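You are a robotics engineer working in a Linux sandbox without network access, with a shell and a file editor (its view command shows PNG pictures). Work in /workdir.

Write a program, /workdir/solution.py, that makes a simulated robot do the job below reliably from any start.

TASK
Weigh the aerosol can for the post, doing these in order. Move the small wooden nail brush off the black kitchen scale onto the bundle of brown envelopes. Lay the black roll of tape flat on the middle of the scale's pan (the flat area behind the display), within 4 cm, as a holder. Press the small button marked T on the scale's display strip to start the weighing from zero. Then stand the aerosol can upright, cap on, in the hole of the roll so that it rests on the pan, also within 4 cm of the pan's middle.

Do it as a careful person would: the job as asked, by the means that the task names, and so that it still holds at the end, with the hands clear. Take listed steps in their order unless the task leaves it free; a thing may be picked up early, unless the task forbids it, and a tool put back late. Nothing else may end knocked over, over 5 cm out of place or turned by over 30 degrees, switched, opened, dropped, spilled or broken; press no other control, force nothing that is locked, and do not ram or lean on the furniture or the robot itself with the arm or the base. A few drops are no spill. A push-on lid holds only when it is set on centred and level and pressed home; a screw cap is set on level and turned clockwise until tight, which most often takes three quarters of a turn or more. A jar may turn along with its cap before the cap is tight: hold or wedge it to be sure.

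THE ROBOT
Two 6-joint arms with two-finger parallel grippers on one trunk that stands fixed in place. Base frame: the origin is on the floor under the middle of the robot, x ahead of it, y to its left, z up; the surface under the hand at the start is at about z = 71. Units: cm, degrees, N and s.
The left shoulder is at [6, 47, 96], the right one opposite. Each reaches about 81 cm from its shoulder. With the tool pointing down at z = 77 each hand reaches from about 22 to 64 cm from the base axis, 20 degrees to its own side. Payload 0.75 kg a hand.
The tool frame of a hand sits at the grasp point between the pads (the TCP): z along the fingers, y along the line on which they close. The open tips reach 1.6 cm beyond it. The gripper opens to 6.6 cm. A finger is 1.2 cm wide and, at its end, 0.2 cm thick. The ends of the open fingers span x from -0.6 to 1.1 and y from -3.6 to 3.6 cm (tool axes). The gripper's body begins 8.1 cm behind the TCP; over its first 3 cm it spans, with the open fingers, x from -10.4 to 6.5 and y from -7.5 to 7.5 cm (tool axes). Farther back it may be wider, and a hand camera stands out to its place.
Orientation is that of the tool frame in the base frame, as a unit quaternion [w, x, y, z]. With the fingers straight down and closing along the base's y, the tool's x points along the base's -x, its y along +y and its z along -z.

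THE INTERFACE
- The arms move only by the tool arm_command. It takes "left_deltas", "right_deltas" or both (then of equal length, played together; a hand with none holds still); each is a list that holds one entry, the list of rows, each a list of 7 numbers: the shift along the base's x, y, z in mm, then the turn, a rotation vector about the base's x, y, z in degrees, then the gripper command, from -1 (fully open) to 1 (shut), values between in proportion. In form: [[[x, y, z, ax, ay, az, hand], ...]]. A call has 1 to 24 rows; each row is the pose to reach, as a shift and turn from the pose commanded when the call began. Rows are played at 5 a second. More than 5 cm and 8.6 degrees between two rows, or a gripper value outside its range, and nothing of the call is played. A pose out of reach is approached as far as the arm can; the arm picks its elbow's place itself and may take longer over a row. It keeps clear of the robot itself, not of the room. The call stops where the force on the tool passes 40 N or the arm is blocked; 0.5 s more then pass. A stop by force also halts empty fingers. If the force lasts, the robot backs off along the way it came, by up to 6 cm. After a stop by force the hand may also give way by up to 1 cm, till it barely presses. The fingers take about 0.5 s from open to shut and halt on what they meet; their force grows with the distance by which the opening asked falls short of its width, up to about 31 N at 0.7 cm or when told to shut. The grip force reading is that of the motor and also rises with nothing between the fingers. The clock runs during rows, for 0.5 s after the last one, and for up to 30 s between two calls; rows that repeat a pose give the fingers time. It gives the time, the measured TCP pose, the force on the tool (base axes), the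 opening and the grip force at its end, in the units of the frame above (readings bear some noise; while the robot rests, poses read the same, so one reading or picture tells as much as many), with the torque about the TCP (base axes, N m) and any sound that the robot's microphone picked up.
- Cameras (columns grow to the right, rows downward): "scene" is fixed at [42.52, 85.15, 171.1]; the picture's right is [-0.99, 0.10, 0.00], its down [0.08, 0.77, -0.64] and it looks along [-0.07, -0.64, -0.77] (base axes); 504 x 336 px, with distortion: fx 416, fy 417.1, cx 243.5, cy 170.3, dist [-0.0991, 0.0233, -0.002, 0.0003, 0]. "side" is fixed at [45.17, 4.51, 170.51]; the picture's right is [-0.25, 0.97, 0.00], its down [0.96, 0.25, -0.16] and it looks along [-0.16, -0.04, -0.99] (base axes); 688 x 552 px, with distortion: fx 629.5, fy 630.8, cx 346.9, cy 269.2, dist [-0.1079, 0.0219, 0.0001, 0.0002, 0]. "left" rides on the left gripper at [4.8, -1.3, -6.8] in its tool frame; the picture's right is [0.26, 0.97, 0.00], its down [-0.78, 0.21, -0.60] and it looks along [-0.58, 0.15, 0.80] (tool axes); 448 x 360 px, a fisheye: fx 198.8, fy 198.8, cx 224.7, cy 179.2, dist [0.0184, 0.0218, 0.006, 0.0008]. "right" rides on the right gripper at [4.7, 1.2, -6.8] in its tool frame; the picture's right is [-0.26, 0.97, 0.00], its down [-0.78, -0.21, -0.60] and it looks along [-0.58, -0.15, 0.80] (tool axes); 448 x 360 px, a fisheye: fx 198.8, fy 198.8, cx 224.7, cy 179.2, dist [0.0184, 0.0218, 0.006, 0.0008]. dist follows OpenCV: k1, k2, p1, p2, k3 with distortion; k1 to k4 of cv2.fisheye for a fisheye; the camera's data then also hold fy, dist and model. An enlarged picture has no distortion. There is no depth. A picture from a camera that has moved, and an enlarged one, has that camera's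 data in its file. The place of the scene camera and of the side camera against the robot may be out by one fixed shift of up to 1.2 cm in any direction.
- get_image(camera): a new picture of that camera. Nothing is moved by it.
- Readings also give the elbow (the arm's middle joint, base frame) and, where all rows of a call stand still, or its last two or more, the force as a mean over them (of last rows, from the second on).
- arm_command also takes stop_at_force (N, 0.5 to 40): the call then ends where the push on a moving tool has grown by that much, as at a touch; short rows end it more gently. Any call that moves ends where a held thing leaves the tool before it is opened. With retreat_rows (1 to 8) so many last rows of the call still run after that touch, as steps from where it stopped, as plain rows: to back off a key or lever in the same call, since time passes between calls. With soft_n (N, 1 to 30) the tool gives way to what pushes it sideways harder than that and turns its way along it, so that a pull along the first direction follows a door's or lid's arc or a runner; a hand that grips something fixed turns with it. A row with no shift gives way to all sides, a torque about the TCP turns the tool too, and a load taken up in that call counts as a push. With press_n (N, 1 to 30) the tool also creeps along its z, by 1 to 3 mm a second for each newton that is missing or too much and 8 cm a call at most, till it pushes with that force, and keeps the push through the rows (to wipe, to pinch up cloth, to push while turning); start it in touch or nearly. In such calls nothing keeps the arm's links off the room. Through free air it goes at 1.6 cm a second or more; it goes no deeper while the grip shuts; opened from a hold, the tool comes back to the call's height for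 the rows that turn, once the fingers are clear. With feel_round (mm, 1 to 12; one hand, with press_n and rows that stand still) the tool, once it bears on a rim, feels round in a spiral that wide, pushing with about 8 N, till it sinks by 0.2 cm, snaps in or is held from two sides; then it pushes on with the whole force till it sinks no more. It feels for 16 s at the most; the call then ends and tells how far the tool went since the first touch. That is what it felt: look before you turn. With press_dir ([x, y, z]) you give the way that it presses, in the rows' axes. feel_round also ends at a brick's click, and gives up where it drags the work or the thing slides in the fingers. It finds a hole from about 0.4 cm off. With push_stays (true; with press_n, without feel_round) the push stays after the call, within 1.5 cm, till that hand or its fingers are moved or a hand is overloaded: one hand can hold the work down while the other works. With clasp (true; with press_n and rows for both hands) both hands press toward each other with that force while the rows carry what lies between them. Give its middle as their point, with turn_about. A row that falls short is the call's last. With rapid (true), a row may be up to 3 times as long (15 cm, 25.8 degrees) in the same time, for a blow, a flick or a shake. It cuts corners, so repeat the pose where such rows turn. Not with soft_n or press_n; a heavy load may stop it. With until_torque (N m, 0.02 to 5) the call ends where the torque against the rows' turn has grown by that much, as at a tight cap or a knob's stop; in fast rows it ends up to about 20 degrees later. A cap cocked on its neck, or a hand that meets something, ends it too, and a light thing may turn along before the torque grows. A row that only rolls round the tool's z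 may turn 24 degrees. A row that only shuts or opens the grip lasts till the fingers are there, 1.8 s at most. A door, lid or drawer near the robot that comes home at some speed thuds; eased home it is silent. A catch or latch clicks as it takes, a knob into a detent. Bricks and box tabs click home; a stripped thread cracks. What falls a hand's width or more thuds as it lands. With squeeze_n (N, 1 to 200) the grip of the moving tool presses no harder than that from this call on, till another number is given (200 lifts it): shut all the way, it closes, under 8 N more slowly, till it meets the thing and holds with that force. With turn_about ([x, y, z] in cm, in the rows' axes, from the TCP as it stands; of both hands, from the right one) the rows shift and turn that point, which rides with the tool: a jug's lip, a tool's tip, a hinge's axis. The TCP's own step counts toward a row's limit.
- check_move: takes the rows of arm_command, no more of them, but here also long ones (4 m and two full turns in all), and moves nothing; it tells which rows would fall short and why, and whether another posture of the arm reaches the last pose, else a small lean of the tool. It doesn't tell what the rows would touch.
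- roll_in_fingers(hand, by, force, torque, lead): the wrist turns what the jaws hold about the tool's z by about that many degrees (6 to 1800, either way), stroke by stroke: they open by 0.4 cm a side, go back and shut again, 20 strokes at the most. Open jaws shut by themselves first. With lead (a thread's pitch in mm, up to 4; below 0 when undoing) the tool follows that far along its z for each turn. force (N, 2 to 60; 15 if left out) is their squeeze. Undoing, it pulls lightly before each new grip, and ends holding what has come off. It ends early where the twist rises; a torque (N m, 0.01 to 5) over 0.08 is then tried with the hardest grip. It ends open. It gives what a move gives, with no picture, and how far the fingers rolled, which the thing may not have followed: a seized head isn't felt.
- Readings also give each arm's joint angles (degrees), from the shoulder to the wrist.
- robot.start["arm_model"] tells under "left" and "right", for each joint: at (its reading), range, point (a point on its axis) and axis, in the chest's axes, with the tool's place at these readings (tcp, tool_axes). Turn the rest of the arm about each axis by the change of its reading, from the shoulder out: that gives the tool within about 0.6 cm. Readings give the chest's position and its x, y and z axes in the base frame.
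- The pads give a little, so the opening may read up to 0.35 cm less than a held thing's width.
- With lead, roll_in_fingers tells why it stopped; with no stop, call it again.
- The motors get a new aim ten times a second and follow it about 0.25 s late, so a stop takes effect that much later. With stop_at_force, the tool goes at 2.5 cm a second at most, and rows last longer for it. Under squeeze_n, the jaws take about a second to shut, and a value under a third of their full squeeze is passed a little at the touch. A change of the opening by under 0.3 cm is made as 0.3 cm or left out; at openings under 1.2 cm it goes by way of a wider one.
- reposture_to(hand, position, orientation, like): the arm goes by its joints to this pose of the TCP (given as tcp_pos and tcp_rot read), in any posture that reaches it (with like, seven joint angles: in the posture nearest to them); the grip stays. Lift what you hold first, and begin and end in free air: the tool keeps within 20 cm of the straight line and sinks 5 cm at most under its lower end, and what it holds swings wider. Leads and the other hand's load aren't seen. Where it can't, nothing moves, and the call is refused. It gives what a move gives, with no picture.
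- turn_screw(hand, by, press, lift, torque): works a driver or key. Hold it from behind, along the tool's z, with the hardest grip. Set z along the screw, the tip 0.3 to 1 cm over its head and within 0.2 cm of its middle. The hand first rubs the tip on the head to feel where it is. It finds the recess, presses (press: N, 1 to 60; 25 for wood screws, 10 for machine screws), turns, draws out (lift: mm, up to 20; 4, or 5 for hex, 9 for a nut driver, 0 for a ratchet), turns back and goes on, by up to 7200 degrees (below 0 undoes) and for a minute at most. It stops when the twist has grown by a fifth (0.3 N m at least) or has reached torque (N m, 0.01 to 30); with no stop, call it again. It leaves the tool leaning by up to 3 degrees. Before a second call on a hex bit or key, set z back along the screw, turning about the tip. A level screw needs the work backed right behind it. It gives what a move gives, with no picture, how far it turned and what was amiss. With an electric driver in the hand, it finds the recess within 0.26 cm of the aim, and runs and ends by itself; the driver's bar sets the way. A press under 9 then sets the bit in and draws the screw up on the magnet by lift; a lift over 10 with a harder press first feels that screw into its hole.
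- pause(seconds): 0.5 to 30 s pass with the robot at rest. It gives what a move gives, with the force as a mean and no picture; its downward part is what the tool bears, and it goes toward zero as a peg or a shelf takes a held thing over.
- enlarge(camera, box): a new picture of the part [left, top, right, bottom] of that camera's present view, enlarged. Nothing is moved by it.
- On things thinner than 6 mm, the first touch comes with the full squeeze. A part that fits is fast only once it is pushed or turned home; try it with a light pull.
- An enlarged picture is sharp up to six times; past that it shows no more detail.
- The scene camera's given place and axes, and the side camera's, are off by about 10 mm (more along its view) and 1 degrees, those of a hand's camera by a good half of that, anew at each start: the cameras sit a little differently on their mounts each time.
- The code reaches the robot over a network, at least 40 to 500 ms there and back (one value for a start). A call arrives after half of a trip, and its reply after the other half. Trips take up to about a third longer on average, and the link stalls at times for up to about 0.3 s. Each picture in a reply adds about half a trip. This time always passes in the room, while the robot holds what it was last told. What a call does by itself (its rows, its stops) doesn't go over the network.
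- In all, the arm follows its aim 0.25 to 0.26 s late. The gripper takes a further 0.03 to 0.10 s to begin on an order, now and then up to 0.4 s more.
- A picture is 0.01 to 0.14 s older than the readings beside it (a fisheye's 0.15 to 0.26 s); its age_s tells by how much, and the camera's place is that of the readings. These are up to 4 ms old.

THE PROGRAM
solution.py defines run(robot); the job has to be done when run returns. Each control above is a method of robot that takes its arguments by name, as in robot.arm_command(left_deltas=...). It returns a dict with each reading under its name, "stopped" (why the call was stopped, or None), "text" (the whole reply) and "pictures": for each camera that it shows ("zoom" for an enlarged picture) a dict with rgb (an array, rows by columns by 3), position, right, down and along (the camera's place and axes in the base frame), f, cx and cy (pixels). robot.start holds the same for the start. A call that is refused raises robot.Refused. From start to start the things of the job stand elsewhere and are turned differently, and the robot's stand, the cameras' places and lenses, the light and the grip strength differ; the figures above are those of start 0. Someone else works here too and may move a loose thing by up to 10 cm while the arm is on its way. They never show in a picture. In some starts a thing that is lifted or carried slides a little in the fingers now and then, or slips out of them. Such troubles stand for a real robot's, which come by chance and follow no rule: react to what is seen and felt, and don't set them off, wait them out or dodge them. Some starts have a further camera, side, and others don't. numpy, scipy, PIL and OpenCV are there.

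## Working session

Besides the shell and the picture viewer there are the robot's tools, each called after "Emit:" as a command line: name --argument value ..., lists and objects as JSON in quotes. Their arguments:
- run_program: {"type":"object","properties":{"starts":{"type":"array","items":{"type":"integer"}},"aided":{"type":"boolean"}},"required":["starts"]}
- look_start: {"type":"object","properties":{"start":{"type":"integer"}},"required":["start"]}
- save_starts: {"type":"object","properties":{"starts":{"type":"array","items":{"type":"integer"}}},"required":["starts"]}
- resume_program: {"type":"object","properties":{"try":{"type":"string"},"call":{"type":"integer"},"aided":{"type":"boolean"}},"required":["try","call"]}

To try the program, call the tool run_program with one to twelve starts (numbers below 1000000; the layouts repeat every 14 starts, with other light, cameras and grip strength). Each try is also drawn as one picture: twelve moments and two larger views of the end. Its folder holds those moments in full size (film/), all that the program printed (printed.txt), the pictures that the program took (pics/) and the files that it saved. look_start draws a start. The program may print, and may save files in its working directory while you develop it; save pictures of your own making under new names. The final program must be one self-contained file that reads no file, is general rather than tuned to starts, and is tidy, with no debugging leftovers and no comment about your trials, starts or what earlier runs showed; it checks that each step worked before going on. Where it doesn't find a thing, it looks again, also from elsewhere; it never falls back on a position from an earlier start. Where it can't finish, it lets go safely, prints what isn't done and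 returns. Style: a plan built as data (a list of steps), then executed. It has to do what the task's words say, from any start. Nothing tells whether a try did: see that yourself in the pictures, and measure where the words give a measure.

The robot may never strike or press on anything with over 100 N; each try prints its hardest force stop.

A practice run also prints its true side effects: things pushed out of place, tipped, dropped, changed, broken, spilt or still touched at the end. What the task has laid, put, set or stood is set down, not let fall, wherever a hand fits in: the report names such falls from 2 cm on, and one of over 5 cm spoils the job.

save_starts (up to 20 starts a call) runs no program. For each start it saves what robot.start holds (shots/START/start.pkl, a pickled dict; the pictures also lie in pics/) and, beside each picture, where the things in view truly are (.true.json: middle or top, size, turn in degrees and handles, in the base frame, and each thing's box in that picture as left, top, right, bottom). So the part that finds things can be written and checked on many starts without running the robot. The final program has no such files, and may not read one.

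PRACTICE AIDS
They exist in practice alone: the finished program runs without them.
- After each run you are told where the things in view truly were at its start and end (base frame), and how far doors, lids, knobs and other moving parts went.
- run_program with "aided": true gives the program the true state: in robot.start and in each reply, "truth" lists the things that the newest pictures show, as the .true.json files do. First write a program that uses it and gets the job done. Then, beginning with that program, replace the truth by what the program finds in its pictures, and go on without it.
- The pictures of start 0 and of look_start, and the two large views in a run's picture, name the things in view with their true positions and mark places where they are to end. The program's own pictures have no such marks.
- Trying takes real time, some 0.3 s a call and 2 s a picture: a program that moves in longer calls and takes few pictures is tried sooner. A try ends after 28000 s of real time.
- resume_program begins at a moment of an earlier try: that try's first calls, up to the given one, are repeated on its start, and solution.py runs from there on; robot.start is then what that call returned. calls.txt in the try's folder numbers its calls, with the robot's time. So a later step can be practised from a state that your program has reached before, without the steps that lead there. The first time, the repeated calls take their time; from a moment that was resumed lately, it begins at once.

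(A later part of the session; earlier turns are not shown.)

```bash
cd /workdir && cat src/c_vision.py src/d_arm.py
```

```text
# ---------------------------------------------------------------- finding things in one picture

CLEAR_STEP = np.array([0.10, 7.0, 10.0, 2.5, 0.012, 0.035])   # per channel: a slope that half convinces
Sighting = namedtuple("Sighting", "pose points pixels normals sigma support seen")


class View:
    """A picture, its lens, and the pose from which it is believed to be taken."""

    def __init__(self, picture):
        self.picture = picture
        self.rgb = picture["rgb"].astype(np.float32)
        axes = np.column_stack([picture[key] for key in ("right", "down", "along")])
        self.pose = self.given = pose(picture["position"], Rotation.from_matrix(axes).as_matrix())
        red, green, blue = cv2.split(self.rgb)
        light = np.log((red + green + blue) / 3 + 12)
        wood = np.log((red + 40) / (blue + 40))
        planes = (light, red - blue, np.minimum(red, green) - blue, blue - red, wood, light)
        self.planes = [cv2.GaussianBlur(plane, (0, 0), 0.8) for plane in planes]
        self.free = np.ones(light.shape, np.uint8)
        if picture.get("model") == "fisheye":
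            rows, columns = np.indices(light.shape)
            self.free[np.hypot(columns - picture["cx"], rows - picture["cy"]) > 216] = 0

    def lens(self, points):
        """Pixels of points that are given in the camera's frame."""
        picture, k = self.picture, self.picture.get("dist")
        x, y, z = np.moveaxis(points, -1, 0)
        if picture.get("model") == "fisheye":
            radius = np.hypot(x, y) + 1e-9
            angle = np.minimum(np.arctan2(radius, z), 1.6)
            a2 = angle * angle
            gain = angle * (1 + a2 * (k[0] + a2 * (k[1] + a2 * (k[2] + a2 * k[3])))) / radius
            x, y = x * gain, y * gain
        else:
            x, y = x / np.maximum(z, 1e-2), y / np.maximum(z, 1e-2)
            if k is not None:
                r2 = np.minimum(x * x + y * y, 1.5)
                gain = 1 + r2 * (k[0] + r2 * (k[1] + r2 * k[4]))
                x, y = (x * gain + 2 * k[2] * x * y + k[3] * (r2 + 2 * x * x),
                        y * gain + 2 * k[3] * x * y + k[2] * (r2 + 2 * y * y))
        return np.stack([picture["f"] * x + picture["cx"],
                         picture.get("fy", picture["f"]) * y + picture["cy"]], -1)

    def project(self, points):
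        return self.lens(to_local(self.pose, points))

    def shows(self, pixels):
        return sample(self.free, pixels, cv2.BORDER_CONSTANT) > 0


def sample(plane, pixels, beyond=cv2.BORDER_REPLICATE):
    """The plane's values at an array of pixel positions."""
    grid = np.clip(pixels, -9, 9999).astype(np.float32)
    grid = grid.reshape(-1, pixels.shape[-2], 2)
    values = cv2.remap(plane, grid, None, cv2.INTER_LINEAR, borderMode=beyond)
    return values.reshape(pixels.shape[:-1] + plane.shape[2:])


def conviction(slope, channel):
    """How surely (0 to 1) a drop of this size is an edge."""
    slope = np.where(channel == SHADE, np.abs(slope), np.maximum(slope, 0)) / CLEAR_STEP[channel]
    return slope * slope / (1 + slope * slope)


def trace(view, outline, frame):
    """An outline in the picture: pixels, outward unit normals and pixels per cm."""
    pixels, ahead, outside = (view.project(to_base(frame, outline.points + 0.05 * step))
                              for step in (0, outline.along, outline.out))
    normals = unit(ahead - pixels)[:, ::-1] * (1, -1)
    normals *= np.where(((outside - pixels) * normals).sum(1) < 0, -1, 1)[:, None]
    density = view.picture["f"] / np.linalg.norm(to_base(frame, outline.points) - view.pose[:3, 3], axis=1)
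    return pixels, normals, density


def nearest_edges(view, outline, pixels, normals, density, reach):
    """For each outline point the offset (pixels) of the best edge within reach (cm), and its worth."""
    window = np.clip(reach * density, 2.0, 40.0)
    steps = np.arange(-math.ceil(window.max()) - 2, math.ceil(window.max()) + 2.1, 0.5)
    slope = np.zeros((len(pixels), len(steps) - 2), np.float32)
    for channel in np.unique(outline.channel):
        rows = outline.channel == channel
        spread = (normals[rows, ::-1] * (1, -1) * np.clip(0.08 * density[rows], 0.7, 2.5)[:, None])[:, None]
        line = pixels[rows, None] + normals[rows, None] * steps[:, None]
        profile = sum(sample(view.planes[channel], line + k * spread) for k in range(-2, 3)) / 5
        slope[rows] = profile[:, :-2] - profile[:, 2:]
    channel = outline.channel[:, None]
    size = np.where(channel == SHADE, np.abs(slope), slope)
    steps, before, middle, after = steps[2:-2], size[:, :-2], size[:, 1:-1], size[:, 2:]
    worth = conviction(middle, channel) * (middle >= np.maximum(before, after)) * (middle > 0)
    worth *= np.abs(steps) <= window[:, None]
    liking = worth * np.abs(middle) ** 0.3 * np.exp(-0.7 * (steps / window[:, None]) ** 2)
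    best = (np.arange(len(pixels)), liking.argmax(1))
    bend = np.minimum(before[best] - 2 * middle[best] + after[best], -1e-6)
    return steps[best[1]] + np.clip(0.25 * (before[best] - after[best]) / bend, -0.25, 0.25), worth[best]


def fit(view, outline_of, guess, first_reach, visible):
    """Pull an outline onto the picture's edges, from up to first_reach (cm) away."""
    doubt, change = np.array([1, 1, 1.5, 4, 4, 6.0]), np.zeros(6)
    for reach in np.geomspace(first_reach, 0.15, 6):
        frame = moved(guess, change[:3], change[3:])
        whole = outline_of(to_local(frame, view.pose[:3, 3]))
        keep = visible(to_base(frame, whole.points))
        if keep.sum() < 10:
            return None
        outline = select(whole, keep)
        pixels, normals, density = trace(view, outline, frame)
        offsets, worth = nearest_edges(view, outline, pixels, normals, density, reach)
        found = pixels + normals * offsets[:, None]
        sigma = np.hypot(0.5, 0.04 * density)
        slopes = np.column_stack([
            ((view.project(to_base(moved(frame, step[:3], step[3:]), outline.points)) - pixels) * normals).sum(1)
            for step in 0.01 * np.eye(6)]) / 0.01
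        step, miss = np.zeros(6), offsets
        for slack in (reach, reach / 2, reach / 3, reach / 4):
            trust = worth * outline.weight / (1 + (miss / np.hypot(sigma, slack * density)) ** 2) ** 2
            weighted = slopes.T * trust / np.hypot(sigma, reach * density / 2) ** 2
            step = np.linalg.solve(weighted @ slopes + np.diag(doubt ** -2.0), weighted @ offsets - change / doubt ** 2)
            miss = offsets - slopes @ step
        change += step
    trust = worth * outline.weight / (1 + (miss / (3 * sigma)) ** 2) ** 2
    good, mean = trust > 0.15, trust.sum() / outline.weight.sum()
    lopsided = np.linalg.norm((trust - mean * outline.weight) @ normals) / outline.weight.sum()
    return Sighting(moved(guess, change[:3], change[3:]), outline.points[good], found[good], normals[good],
                    (sigma / np.sqrt(trust + 1e-9))[good], mean - lopsided, outline.weight.sum() / whole.weight.sum())


def peaks(score, count, spacing):
    """The cells (row, column) of a map's best local maxima."""
    summit = (score >= cv2.dilate(score, np.ones((spacing, spacing), np.uint8))) & (score > 0.15)
    cells = np.argwhere(summit)
    return [tuple(cell) for cell in cells[np.argsort(-score[summit])[:count]]]


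def search_flat(view, outline_of, height, attitudes, area, count=3, cell=0.25, slack=3):
    """Likely poses of a low thing.  attitudes: its possible poses at x = y = 0; area: x0, y0, x1, y1."""
    margin = round(15 / cell)
    xs, ys = (np.arange(area[k] - 15, area[k + 2] + 15, cell) for k in (0, 1))
    pixels = view.project(np.stack(np.broadcast_arrays(xs[None], ys[:, None], height), -1))
    free = cv2.erode(view.shows(pixels).astype(np.uint8), np.ones((3, 3), np.uint8)).astype(np.float32)
    maps, slopes = {}, {}

    def evidence(channel, way):
        if channel not in slopes:
            plane = cv2.GaussianBlur(sample(view.planes[channel], pixels), (0, 0), 0.6)
            slopes[channel] = [cv2.Sobel(plane, cv2.CV_32F, *order) / -8 for order in ((1, 0), (0, 1))]
        if (channel, way) not in maps:
            (sx, sy), (c, s, _) = slopes[channel], level(way * 22.5)
            aligned = (sx * c + sy * s) ** 2 / (sx * sx + sy * sy + 1e-9)
            sure = (conviction(sx * c + sy * s, channel) * aligned ** 2 * free).astype(np.float32)
            sure = cv2.dilate(sure, cv2.getStructuringElement(cv2.MORPH_ELLIPSE, (2 * slack - 1,) * 2))
            sure = cv2.GaussianBlur(np.maximum(sure, 0.2 * (1 - free)), (0, 0), slack / 2)
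            maps[channel, way] = np.ascontiguousarray(sure[::2, ::2])
        return maps[channel, way]

    rows, columns = (len(ys) + 1) // 2 - margin, (len(xs) + 1) // 2 - margin
    scores = np.zeros((len(attitudes), rows, columns), np.float32)
    for score, attitude in zip(scores, attitudes):
        outline = outline_of(to_local(attitude, UP * 500))
        offsets = np.round(to_base(attitude, outline.points)[:, :2] / cell / 2).astype(int) + margin // 2
        outward = outline.out @ attitude[:3, :3].T
        for (i, j), out, channel, weight in zip(offsets, outward, outline.channel, outline.weight):
            score += weight * evidence(channel, round(bearing(out) / 22.5) % 16)[j:j + rows, i:i + columns]
        score /= outline.weight.sum()
    return [moved(attitudes[scores[:, j, i].argmax()], (xs[2 * i + margin], ys[2 * j + margin], 0))
            for j, i in peaks(scores.max(0), count, 5)]


def search_standing_can(view, foot, area, count=3):
    """Likely poses of the upright can: a yellow cap over a paler, less yellow body."""
    xs, ys = (np.arange(area[k], area[k + 2], 0.5) for k in (0, 1))
    grid = np.stack(np.broadcast_arrays(xs[None], ys[:, None], foot), -1)
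    toward = unit((view.pose[:3, 3] - grid) * (1, 1, 0))
    red, green, blue = cv2.split(cv2.GaussianBlur(view.rgb, (0, 0), 1.0))
    yellow = np.clip((2 * np.minimum(red, green) - red - blue) / (red + 40) / 0.25, 0, 1) * view.free
    pale = np.clip(np.minimum(blue, green) / 90, 0, 1) * (1 - yellow) * view.free
    navy = np.clip((blue - red) / 20, 0, 1) * view.free

    def share(plane, sides, heights):
        return np.mean([sample(plane, view.project(
            grid + np.cross(UP, toward) * side + toward * math.sqrt(max(0, 8 - side * side)) + UP * height),
            cv2.BORDER_CONSTANT) for side in sides for height in heights], 0)

    cap = share(yellow, (-2, 0, 2), (17.3, 19, 20.8)) - share(yellow, (-3.9, 3.9), (17.5, 20))
    body = share(pale, (-2, 0, 2), (7, 11, 14.5)) - 0.4 * share(pale, (-3.9, 3.9), (7, 13))
    score = (cap * (0.6 + 0.3 * body + 0.2 * share(navy, (-1.5, 1.5), (1.0, 2.0, 16.0)))).astype(np.float32)
    return [pose(grid[cell]) for cell in peaks(score, count, 5)]


# ---------------------------------------------------------------- the shape of an arm
# Joints: waist, shoulder, elbow, forearm roll, wrist pitch, wrist roll.

UPPER_ARM, CRANK, FOREARM, HAND_LENGTH = 30.58, 11.24, 30.0, 19.97
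JOINT_RANGE = np.array([[-175, -104, 2, -175, -105, -175], [175, 70, 178, 175, 126, 175]])
JOINT_SIGNS = {"left": np.array([-1, 1, 1, -1, 1, -1]), "right": np.ones(6)}
STRETCH = 59.7          # the farthest that the wrist goes from the shoulder
WIDE = 6.6              # the gripper's full opening
PALM_BALLS = np.array([     # x, y, z and radius in the tool's frame
    (0, -5.2, -10.6, 3.0), (0, 5.2, -10.6, 3.0), (0, 0, -12, 4.4), (0, 0, -18, 4.2),
    (4.8, 0, -8.6, 2.6), (-8.4, 0, -10.6, 3.2), (-5.2, 0, -12.6, 3.0)])


def spin(axis, angles):
    return Rotation.from_euler(axis, np.reshape(angles, (-1, 1)), degrees=True).as_matrix()


def attitude(heading, pitch):
    """Tool axes that point along a bearing and this far below the level, and close level."""
    return turn(UP * heading) @ turn((0, 90 + pitch, 0))


def finger_balls(opening):
    return np.array([(0, side * (opening / 2 + out), z, radius) for side in (-1, 1)
                     for out, z, radius in ((0.4, 0.8, 0.9), (0.9, -1.4, 1.6), (2.0, -5.0, 2.5))])


class Arm(namedtuple("Arm", "shoulder offsets tip", defaults=(0, np.eye(4)))):
    """Kinematics for many postures at once.  offsets and tip: what the joint readings miss."""

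    def links(self, joints):
        """The tool's poses, the elbows and the wrists."""
        q = (np.reshape(joints, (-1, 6)) + self.offsets).T
        waist = spin("z", q[0])
        forearm = waist @ spin("y", q[1] + q[2])
        elbow = self.shoulder + UPPER_ARM * (waist @ spin("y", q[1] + CRANK))[:, :, 2]
        wrist = elbow + FOREARM * forearm[:, :, 2]
        tools = np.tile(np.eye(4), (len(wrist), 1, 1))
        tools[:, :3, :3] = forearm @ Rotation.from_euler("ZYZ", q[3:].T, degrees=True).as_matrix()
        tools[:, :3, 3] = wrist + HAND_LENGTH * tools[:, :3, 2]
        return tools @ self.tip, elbow, wrist

    def tool(self, joints):
        return self.links(joints)[0][0]

    def solve(self, tools, bend):
        """Postures for tool poses, or as near as the arm reaches.  bend: the wrist pitch's sign."""
        tools = np.reshape(tools, (-1, 4, 4)) @ inverse(self.tip)
        x, y, z = (tools[:, :3, 3] - HAND_LENGTH * tools[:, :3, 2] - self.shoulder).T
        span = np.clip(np.sqrt(x * x + y * y + z * z), 5, STRETCH)
        waist, slant = np.degrees([np.arctan2(y, x), np.arctan2(np.hypot(x, y), z)])
        upper, fore = (np.degrees(np.arccos((a * a + span * span - b * b) / (2 * a * span)))
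                       for a, b in ((UPPER_ARM, FOREARM), (FOREARM, UPPER_ARM)))
        rest = (spin("z", waist) @ spin("y", slant + fore)).transpose(0, 2, 1) @ tools[:, :3, :3]
        wrist = np.degrees([np.arctan2(bend * rest[:, 1, 2], bend * rest[:, 0, 2]),
                            bend * np.arccos(np.clip(rest[:, 2, 2], -1, 1)),
                            np.arctan2(bend * rest[:, 2, 1], -bend * rest[:, 2, 0])])
        return np.column_stack([waist, slant - upper - CRANK, upper + fore + CRANK, *wrist]) - self.offsets

    def strain(self, joints):
        """How awkward postures are: stretched, near a joint's stop or with a straight wrist."""
        span = np.linalg.norm(self.links(joints)[2] - self.shoulder, axis=1)
        room = np.minimum(joints - JOINT_RANGE[0], JOINT_RANGE[1] - joints).min(1)
        pitch = np.abs(joints[:, 4])
        return (excess(span - 51, 4) + excess(25 - pitch, 8) + excess(15 - room, 8)
                + (joints[:, 3] / 90) ** 2 + (joints[:, 5] / 150) ** 2
                + 100 * ((span > STRETCH - 0.2) | (room < 2) | (pitch < 9)))

    def hull(self, joints, balls):
        """Centres (postures x balls x 3) and radii of balls on the tool and along the arm."""
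        tools, elbow, wrist = self.links(joints)
        on_tool = balls[:, :3] @ tools[:, :3, :3].transpose(0, 2, 1) + tools[:, None, :3, 3]
        on_arm = [start[:, None] + (end - start)[:, None] * np.linspace(0.1, 0.9, 5)[:, None]
                  for start, end in ((wrist, elbow), (elbow, self.shoulder))]
        return np.concatenate([on_tool, *on_arm], 1), np.r_[balls[:, 3], np.full(10, 4.2)]


def excess(amount, scale):
    return (np.maximum(amount, 0) / scale) ** 2


# ---------------------------------------------------------------- a hand's own fingers in its camera

def finger_outline(opening):
    """The edges of both fingers near their tips, in the tool's frame."""
    back = np.linspace(0.1, 3.5, 12)[:, None]
    parts = []
    for side in (-1, 1):
        lines = [((0.52, 0.11, 1.6), (0.2, 0.433, -1), (1, 0, 0))]
        if opening > WIDE - 0.6:
            lines += [((-0.5, -0.19, 1.6), (-0.353, 0.095, -1), (-1, 0, 0)),
                      ((-0.4, -0.19, 1.6), (0.24, 0, 0), (0, 0, 1))]
        for start, along, out in lines:
            points = np.add(start, (0, 0.547 * opening, 0)) + back * along
            parts.append(edge(points * (1, side, 1), unit(along) * (1, side, 1), out, SHADE))
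    return join(*parts)


def mount_shift(views, openings):
    """How far a hand's camera sits from its given place.  The views' poses are in the tool's frame."""
    best = np.zeros(3)
    for step, count, blur in ((0.1, 15, 1.5), (0.025, 6, 0.5)):
        axis = step * np.arange(-count, count + 1)
        shifts = best + np.stack(np.meshgrid(axis, axis, axis), -1).reshape(-1, 3)
        score = -0.5 * (shifts ** 2).sum(1)
        for view, opening in zip(views, openings):
            outline = finger_outline(opening)
            normals = trace(view, outline, np.eye(4))[1]
            plane = cv2.GaussianBlur(view.planes[SHADE], (0, 0), blur)
            pixels = view.project(outline.points - shifts[:, None])
            score += conviction(sample(plane, pixels - normals) - sample(plane, pixels + normals), SHADE).sum(1)
        best = shifts[score.argmax()]
    return best


def mask_fingers(view, tool, opening):
    """Strike the hand's own fingers from what its picture shows."""
    sections = [(1.65, -0.5, 0.55, -0.2, 0.15), (-2.3, -1.85, 1.3, 0.15, 1.8), (-2.6, -1.9, 1.35, 0.2, 2.7),
                (-3.6, -2.2, 1.5, 0.3, 3.6), (-5, -2.6, 1.8, 0.4, 3.9), (-9, -2.6, 2.2, 0.4, 4.5)]
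    for side in (-1, 1):
        rings = [[(x, side * (0.547 * opening + y), z) for x in (far, near) for y in (inner, outer)]
                 for z, far, near, inner, outer in sections]
        for front, back in zip(rings, rings[1:]):
            corners = np.clip(view.project(to_base(tool, front + back)), -2000, 2000)
            cv2.fillConvexPoly(view.free, cv2.convexHull(corners.round().astype(np.int32)), 0)
    view.free = cv2.erode(view.free, np.ones((5, 5), np.uint8))
```

```bash
cd /workdir && cat src/e_world.py src/f_hand.py
```

```text
# ---------------------------------------------------------------- what is believed about the room

FIXED_CAMERAS = ("scene", "side")
SUPPORTS = ("scale", "bundle")
WORK_AREA = (19, -52, 82, 52)
PLATFORM = (pose((-12.5, 0, 0)), (30.0, 70.0, 83.5, 0.0))       # the robot's own stand
FAR_GOODS = (30.0, 70.0, 86.0, 0.0)                             # the boxes on the table beyond the scale


def six(cm, degrees):
    return np.repeat([cm, degrees], 3).astype(float)


CAMERA_DOUBT = six(1.4, 1.0)
WOBBLE = six(0.15, 0.35)        # the part of an arm's error that changes as it moves
ARM_DOUBT = np.r_[0.7, 1.0, 1.0, 2.5, 2.5, 2.5, 0.5, 0.5, 0.5, six(0.25, 0.6), WOBBLE]
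SIGHTING_DOUBT = six(0.07, 0.7)
SURPRISE = 30.0                 # a sighting that disagrees more than this shows a thing that has moved


class World:
    """An extended Kalman filter over the things' poses and the errors of cameras and arms."""

    def __init__(self, start):
        doubts = {**dict.fromkeys(FIXED_CAMERAS, CAMERA_DOUBT), **dict.fromkeys(HANDS, ARM_DOUBT),
                  **dict.fromkeys(SHAPES, np.ones(6))}
        ends = np.cumsum([len(doubt) for doubt in doubts.values()])
        self.block = {name: np.arange(end - len(doubts[name]), end) for name, end in zip(doubts, ends)}
        self.state = np.zeros(ends[-1])
        self.spread = np.diag(np.concatenate(list(doubts.values())) ** 2)
        self.frames, self.holders, self.joints, self.openings, self.mounts = {}, {}, {}, {}, {}
        self.shoulders = {hand: np.add(start["chest position"], start["arm_model"][hand]["point"][1])
                          for hand in HANDS}
        self.read(start)
        for hand in HANDS:
            self.mounts[hand] = inverse(self.read_tool(hand)) @ View(start["pictures"][hand]).given

    def read(self, reply):
        """Take in the arms' readings."""
        for hand in HANDS:
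            joints = np.delete(reply[hand + "_joint angles"], 2) * JOINT_SIGNS[hand]
            kept = math.exp(-np.abs(joints - self.joints.get(hand, joints)).max() / 12)
            self.joints[hand], self.openings[hand] = joints, reply[hand + "_opening"]
            wobble = self.block[hand][-6:]
            self.state[wobble] *= kept
            self.spread[wobble] *= kept
            self.spread[:, wobble] *= kept
            self.spread[wobble, wobble] += (1 - kept * kept) * WOBBLE ** 2

    def part(self, name, state=None):
        return (self.state if state is None else state)[self.block[name]]

    def read_tool(self, hand):
        return Arm(self.shoulders[hand]).tool(self.joints[hand])

    def arm(self, hand, state=None):
        errors = self.part(hand, state)
        return Arm(self.shoulders[hand] + errors[6:9], errors[:6], small(errors[9:15] + errors[15:]))

    def tool(self, hand, state=None):
        return self.arm(hand, state).tool(self.joints[hand])

    def eye(self, camera, view, state=None):
        if camera in HANDS:
            return self.tool(camera, state) @ self.mounts[camera]
        return view.given @ small(self.part(camera, state))

    def pose(self, name, state=None):
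        frame = self.frames[name] @ small(self.part(name, state))
        return self.tool(self.holders[name], state) @ frame if name in self.holders else frame

    def put(self, name, frame, doubt, holder=None):
        """Believe a thing to be here, whatever was believed before."""
        block = self.block[name]
        self.state[block] = self.spread[block] = self.spread[:, block] = 0
        self.spread[block, block] = np.square(doubt)
        self.holders.pop(name, None)
        self.frames[name] = frame
        if holder:
            self.holders[name], self.frames[name] = holder, inverse(self.tool(holder)) @ frame

    def forget(self, name):
        self.frames.pop(name, None)
        self.holders.pop(name, None)

    def loosen(self, name, doubt):
        self.spread[self.block[name], self.block[name]] += np.square(doubt)

    def floor(self, name, place):
        """The height of what a thing at this place lies on, and whether it surely lies flat on that."""
        for other in SUPPORTS:
            if other in self.frames and name not in SUPPORTS:
                body = SHAPES[other].body
                gap = beside(place, self.pose(other), body)
                if gap < SHAPES[name].body[1]:
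                    return TABLE + body[2], gap < -0.8
        return TABLE, True

    def lay(self, name, frame, doubt):
        """Believe a thing to rest within doubt (cm) of here."""
        floor, flat = self.floor(name, frame[:3, 3])
        if flat:
            self.put(name, flat_pose(*frame[:2, 3], floor, bearing(frame[:3, 0])), (doubt, doubt, 0.06, 0.3, 0.3, 10))
        else:
            self.put(name, frame, six(doubt, 12))

    def weigh(self, misses, sources, name):
        """The state and spread that a measurement of a thing leads to, and how unlikely it is."""
        state, block = self.state, self.block[name]
        for _ in range(3):
            miss = misses(state)
            slopes = np.zeros((len(miss), len(state)))
            for i in np.concatenate([self.block[source] for source in {name, *sources}]):
                slopes[:, i] = (misses(state + 1e-3 * (np.arange(len(state)) == i)) - miss) / 1e-3
            news = slopes @ (state - self.state) - miss
            blur = slopes[:, block] * SIGHTING_DOUBT
            precision = np.linalg.inv(slopes @ self.spread @ slopes.T + blur @ blur.T + np.eye(len(miss)))
            gain = self.spread @ slopes.T @ precision
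            state = self.state + gain @ news
        spread = self.spread - gain @ slopes @ self.spread
        return state, (spread + spread.T) / 2, news @ precision @ news

    def accept(self, name, sighting, camera, view):
        """Take in a sighting, unless it contradicts what is believed."""
        period, turned = SHAPES[name].period, bearing(self.pose(name)[:3, :3].T @ sighting.pose[:3, 0])
        points = sighting.points @ turn(UP * (period * round(turned / period) if period else turned)).T
        sigma = sighting.sigma * math.sqrt(max(1, len(points) / 20))

        def misfit(in_camera):
            return ((view.lens(in_camera) - sighting.pixels) * sighting.normals).sum(1) / sigma

        def misses(state):
            return misfit(to_local(self.eye(camera, view, state), to_base(self.pose(name, state), points)))

        state, spread, surprise = self.weigh(misses, (camera, self.holders.get(name, camera)), name)
        if surprise > SURPRISE + (misfit(to_local(view.pose, to_base(sighting.pose, sighting.points))) ** 2).sum():
            return False
        self.state, self.spread = state, spread
        return True

    def legible(self, name, camera, view, points):
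        """Which points of a thing a picture shows, and not from so low that their edges run together."""
        eye = view.pose[:3, 3]
        steep = unit(eye - points)[:, 2] > 0.42
        return (view.shows(view.project(points)) & self.in_sight(points, eye, (name, camera))
                & (steep | (name == "can") | (self.holders.get(name) == camera)))

    def showing(self, name, camera, view):
        """The share of a thing's outline that a picture ought to show, if it is where it is believed."""
        frame = self.pose(name)
        outline = SHAPES[name].outlines[0](to_local(frame, view.pose[:3, 3]))
        return self.legible(name, camera, view, to_base(frame, outline.points)).mean()

    def sightings(self, name, camera, view):
        """The fits of a thing in a picture, near its believed place or anywhere, the best first."""
        shape, believed, area, floor = SHAPES[name], [], WORK_AREA, TABLE + 0.9 * (name not in SUPPORTS)
        if name in self.frames:
            believed = [self.pose(name)]
            x, y, _ = place = believed[0][:3, 3]
            area, floor = (x - 13, y - 13, x + 13, y + 13), self.floor(name, place)[0]
        fits = []
        for outline in shape.outlines:
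            if name in self.holders:
                found = []
            elif name == "can":
                found = search_standing_can(view, floor, area)
            else:
                attitudes = [flat_pose(0, 0, floor, yaw) for yaw in range(0, max(shape.period, 1), 6)]
                found = search_flat(view, outline, floor + shape.level, attitudes, area)
            found = [guess for guess in found if guess[0, 3] < self.far_edge() + 3 - shape.body[1]]
            fits += [fit(view, outline, guess, reach, lambda points: self.legible(name, camera, view, points))
                     for guesses, reach in ((believed, 0.5), (believed + found, 1.2)) for guess in guesses]
        return sorted(filter(None, fits), key=lambda one: -one.support * min(1, one.seen + 0.4))

    def observe(self, name, camera, view):
        """Look for a thing in a picture: True if it is seen, False if it is missed, None if it is hidden."""
        view.pose, plain = self.eye(camera, view), SHAPES[name].plain
        showing = self.showing(name, camera, view) if name in self.frames else 1.0
        sightings = self.sightings(name, camera, view) if showing > 0.15 else []
        clear = [one for one in sightings if one.support > 0.6 * plain and one.seen > 0.6 and showing > 0.45]
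        least = max([0.45 * plain] + [one.support - 0.25 * plain for one in clear])
        if name in self.frames and any(self.accept(name, one, camera, view) for one in sightings
                                       if one.support > least and one.seen > 0.15):
            return True
        if not clear:
            return False if showing > 0.6 else None
        if name not in self.holders:
            self.lay(name, clear[0].pose, 5.0)
            if self.accept(name, clear[0], camera, view):
                return True
        self.put(name, clear[0].pose, six(1.5, 10), self.holders.get(name))
        return self.accept(name, clear[0], camera, view)

    def far_edge(self):
        """Where the boxes on the far table begin."""
        return self.pose("scale")[0, 3] + 27 if "scale" in self.frames else WORK_AREA[2]

    def bodies(self, ignore=()):
        return [(self.pose(name), SHAPES[name].body) for name in self.frames if name not in ignore]

    def arm_balls(self, hand):
        centres, radii = self.arm(hand).hull(self.joints[hand], np.r_[PALM_BALLS, finger_balls(self.openings[hand])])
        return centres[0], radii

    def in_sight(self, points, eye, ignore):
        """Which points no other thing and no arm hides from an eye."""
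        rays, lengths = unit(eye - points), np.linalg.norm(eye - points, axis=1)[:, None]
        steps = np.minimum(np.geomspace(0.8, 40, 18), lengths)
        clear = np.ones(len(points), bool)
        for frame, body in self.bodies(ignore):
            clear &= outside(points[:, None] + rays[:, None] * steps[..., None], frame, body).min(1) > 0.1
        for centres, radii in (self.arm_balls(hand) for hand in HANDS if hand not in ignore):
            offsets = centres - points[:, None]
            along = np.clip((offsets * rays[:, None]).sum(2), 0, lengths)
            clear &= (np.linalg.norm(offsets - along[..., None] * rays[:, None], axis=2) > radii).all(1)
        return clear

    def clearance(self, hand, joints, balls, ignore=()):
        """For each posture, the gap between the arm with these balls on its tool and all else."""
        centres, radii = self.arm(hand).hull(joints, balls)
        bodies = [PLATFORM, (pose((self.far_edge() + FAR_GOODS[0], 0, 0)), FAR_GOODS), *self.bodies(ignore)]
        gaps = [centres[..., 2] - TABLE] + [outside(centres, frame, body) for frame, body in bodies]
        others, sizes = self.arm_balls(other_hand(hand))
        gaps += [np.linalg.norm(centres - other, axis=2) - size - 2 for other, size in zip(others, sizes)]
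        return (np.min(gaps, 0) - radii).min(1)


def other_hand(hand):
    return HANDS[1 - HANDS.index(hand)]


# ---------------------------------------------------------------- moving one hand

PLAY = np.array([0.15, 1.05, 0.6, 0.1, 0.15, 0.1])     # how far a joint's aim leads it against friction
MARGIN = 3.0                                            # the gap to keep from things on the way
SLIDE = np.array([0.1, 0.1, 0.2, 1.0, 1.0, 1.0])        # how far a held thing may shift in one move


class Trouble(Exception):
    """A step did not go as planned."""


def dense(postures, step):
    """Postures along straight lines in joint space."""
    legs = [np.linspace(a, b, 2 + int(np.abs(b - a).max() / step))[1:] for a, b in zip(postures, postures[1:])]
    return np.vstack([postures[0], *legs])


def change(start, end):
    """The shift and the turn from one pose to another."""
    return end[:3, 3] - start[:3, 3], turn_of(end[:3, :3] @ start[:3, :3].T)


def backed(tools, distance):
    """Tool poses drawn back along the fingers."""
    return tools @ pose((0, 0, -distance))


class Hand:
    """One arm.  Poses are where the tool truly is, as far as the world knows."""

    def __init__(self, robot, world, name):
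        self.robot, self.world, self.name = robot, world, name
        self.slack, self.grip, self.heard = np.zeros(6), -1.0, ""

    @property
    def joints(self):
        return self.world.joints[self.name]

    @property
    def tool(self):
        return self.world.tool(self.name)

    @property
    def opening(self):
        return self.world.openings[self.name]

    @property
    def load(self):
        return next((thing for thing, holder in self.world.holders.items() if holder == self.name), None)

    def command(self, rows):
        rows = [[*map(float, row), self.grip] for row in rows]
        reply = self.robot.arm_command(**{self.name + "_deltas": [rows]})
        self.world.read(reply)
        self.heard = reply.get("heard") or ""
        if reply["stopped"]:
            self.slack = np.zeros(6)
            raise Trouble(f"the {self.name} hand was {reply['stopped']}")

    def open_to(self, opening):
        if self.grip != 1 - 2 * opening / WIDE:
            self.grip = 1 - 2 * opening / WIDE
            self.command(np.zeros((2, 6)))

    def follow(self, postures, pace):
        """Go through postures at pace (cm a row), easing in and out."""
        path = dense([self.joints, *postures], 0.5)
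        aims = [path[0] + self.slack]
        for posture, step in zip(path[1:], np.diff(path, axis=0)):
            self.slack = np.clip(self.slack + 20 * step, -PLAY, PLAY)
            aims.append(posture + self.slack)
        aims, arm = dense(aims, 0.5), Arm(self.world.shoulders[self.name])
        tools = arm.links(aims)[0]
        swing = Rotation.from_matrix(tools[1:, :3, :3] @ tools[:-1, :3, :3].transpose(0, 2, 1)).magnitude()
        effort = np.cumsum(np.r_[0, np.max([np.linalg.norm(np.diff(tools[:, :3, 3], axis=0), axis=1) / pace,
                                            np.degrees(swing) / 6.5, np.abs(np.diff(aims, axis=0)).max(1) / 9], 0)])
        marks = np.cumsum([0, 0.4] + [1] * int(effort[-1]) + [0.5, 0.25, 0.1, 0])
        tools = arm.links(np.column_stack([np.interp(marks / marks[-1] * effort[-1], effort, column)
                                           for column in aims.T]))[0]
        for first in range(0, len(tools) - 1, 24):
            self.command([np.concatenate(change(tools[first], tool)) * six(10, 1) for tool in tools[first + 1:][:24]])
            if self.load:
                self.world.loosen(self.load, SLIDE)

    def glide(self, target, pace=2.0):
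        """Go straight to a pose."""
        start = self.tool
        shift, twist = change(start, target)
        shares = np.linspace(0, 1, 2 + int(np.linalg.norm(shift) / 2 + np.linalg.norm(twist) / 5))[1:]
        line = [moved(start, share * shift, share * twist) for share in shares]
        postures = self.world.arm(self.name).solve(line, np.sign(self.joints[4]))
        if np.abs(np.diff(np.vstack([self.joints, postures]), axis=0)).max() > 60:
            raise Trouble(f"the {self.name} wrist can't follow a straight line there")
        self.follow(postures, pace)

    def settle(self, target, leeway, point=(0, 0, 0)):
        """Go straight to a pose, and on till a point of the tool is within leeway (along the tool's axes)."""
        for _ in range(4):
            if (np.abs(to_local(target, to_base(self.tool, point)) - point) < leeway).all():
                return
            self.glide(target)

    def balls(self):
        parts = [PALM_BALLS, finger_balls(self.opening)]
        if self.load:
            held = inverse(self.tool) @ self.world.pose(self.load)
            parts.append(np.column_stack([to_base(held, BALLS[self.load][:, :3]), BALLS[self.load][:, 3]]))
        return np.vstack(parts)

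    def rate(self, tools, balls=PALM_BALLS, ignore=(), margin=MARGIN):
        """The better posture for each of these tool poses, and how awkward or cramped it is."""
        arm = self.world.arm(self.name)
        postures = np.array([arm.solve(tools, bend) for bend in (1, -1)])
        costs = np.array([arm.strain(joints) for joints in postures])
        postures, costs = postures[costs.argmin(0), np.arange(costs.shape[1])], costs.min(0)
        fair = costs < 100
        if fair.any():
            gaps = self.world.clearance(self.name, postures[fair], balls, (self.load, *ignore))
            costs[fair] += excess(margin - gaps, margin / 2.5) + 100 * (gaps < 0)
        return postures, costs

    def home(self, bend):
        """A posture high up at the side, out of the way."""
        side = 1 if self.name == "left" else -1
        posture = self.world.arm(self.name).solve(pose((27, 41 * side, 104), attitude(-16 * side, 75)), 1)[0]
        return posture if bend > 0 else np.r_[posture[:4], -25, posture[5]]

    def parked(self):
        return np.abs(self.joints - self.home(self.joints[4])).max() < 10

    def park(self):
        if not self.parked():
            self.travel(self.home(self.joints[4]))

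    def detours(self, goal):
        """Ways to a posture: straight, or lifted by more and more and drawn toward the shoulder."""
        arm, ends, bend = self.world.arm(self.name), np.array([self.joints, goal]), np.sign(goal[4])
        tools = arm.links(ends)[0]
        yield ends
        for rise in (1, 3, 5, 8, 12, 17, 23, 30):
            heights = np.maximum(tools[:, 2, 3], tools[:, 2, 3].min() + rise)
            first, last = arm.solve([moved(tool, UP * (z - tool[2, 3])) for tool, z in zip(tools, heights)], bend)
            yield np.array([ends[0], first, last, goal])
            middle = arm.tool((first + last) / 2)
            inward = unit((arm.shoulder - middle[:3, 3]) * (1, 1, 0))
            for pull in (-8, 0, 8, 15):
                via = moved(middle, pull * inward + UP * (heights.mean() - middle[2, 3]))
                yield np.array([ends[0], first, arm.solve(via, bend)[0], last, goal])

    def travel(self, goal):
        """Go to a posture by the shortest way that keeps clear of everything."""
        if self.joints[4] * goal[4] < 0:
            self.park()
            self.flip_wrist(self.home(goal[4]))
        arm, balls, ranking = self.world.arm(self.name), self.balls(), []
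        for way in self.detours(goal):
            path = dense(way, 2.5)
            steps = np.r_[0, np.linalg.norm(np.diff(arm.links(path)[0][:, :3, 3], axis=0), axis=1)]
            gaps = self.world.clearance(self.name, path, balls, (self.load,))
            wanted = np.minimum(gaps[0] + 0.4 * np.cumsum(steps), gaps[-1] + 0.4 * (steps.sum() - np.cumsum(steps)))
            wanted = np.minimum(wanted, 0.7 * MARGIN if self.load else MARGIN)
            barred = (way < JOINT_RANGE[0]).any() or (way > JOINT_RANGE[1]).any() or (np.abs(way[1:-1, 4]) < 9).any()
            cost = steps.sum() + 0.1 * np.abs(np.diff(way, axis=0)).max(1).sum() + 1000 * barred
            ranking.append((cost + excess(wanted - gaps, 0.15).max(), (gaps - np.minimum(wanted, 0.5)).min(), way))
        _, room, way = min(ranking, key=lambda entry: entry[0])
        if room < -0.5:
            raise Trouble(f"the {self.name} hand has no clear way")
        self.follow(way[1:], 2.5 if self.load else 3.5)

    def flip_wrist(self, posture):
        """Go by the joints to a posture whose wrist is bent the other way."""
        tool = Arm(self.world.shoulders[self.name]).tool(posture)
        reply = self.robot.reposture_to(
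            hand=self.name, position=tool[:3, 3].tolist(),
            orientation=np.roll(Rotation.from_matrix(tool[:3, :3]).as_quat(), 1).tolist(),
            like=np.insert(posture * JOINT_SIGNS[self.name], 2, 0).tolist())
        self.world.read(reply)
        self.slack = np.zeros(6)
        if reply["stopped"] or self.joints[4] * posture[4] < 0:
            raise Trouble(f"the {self.name} arm didn't change its posture")
```

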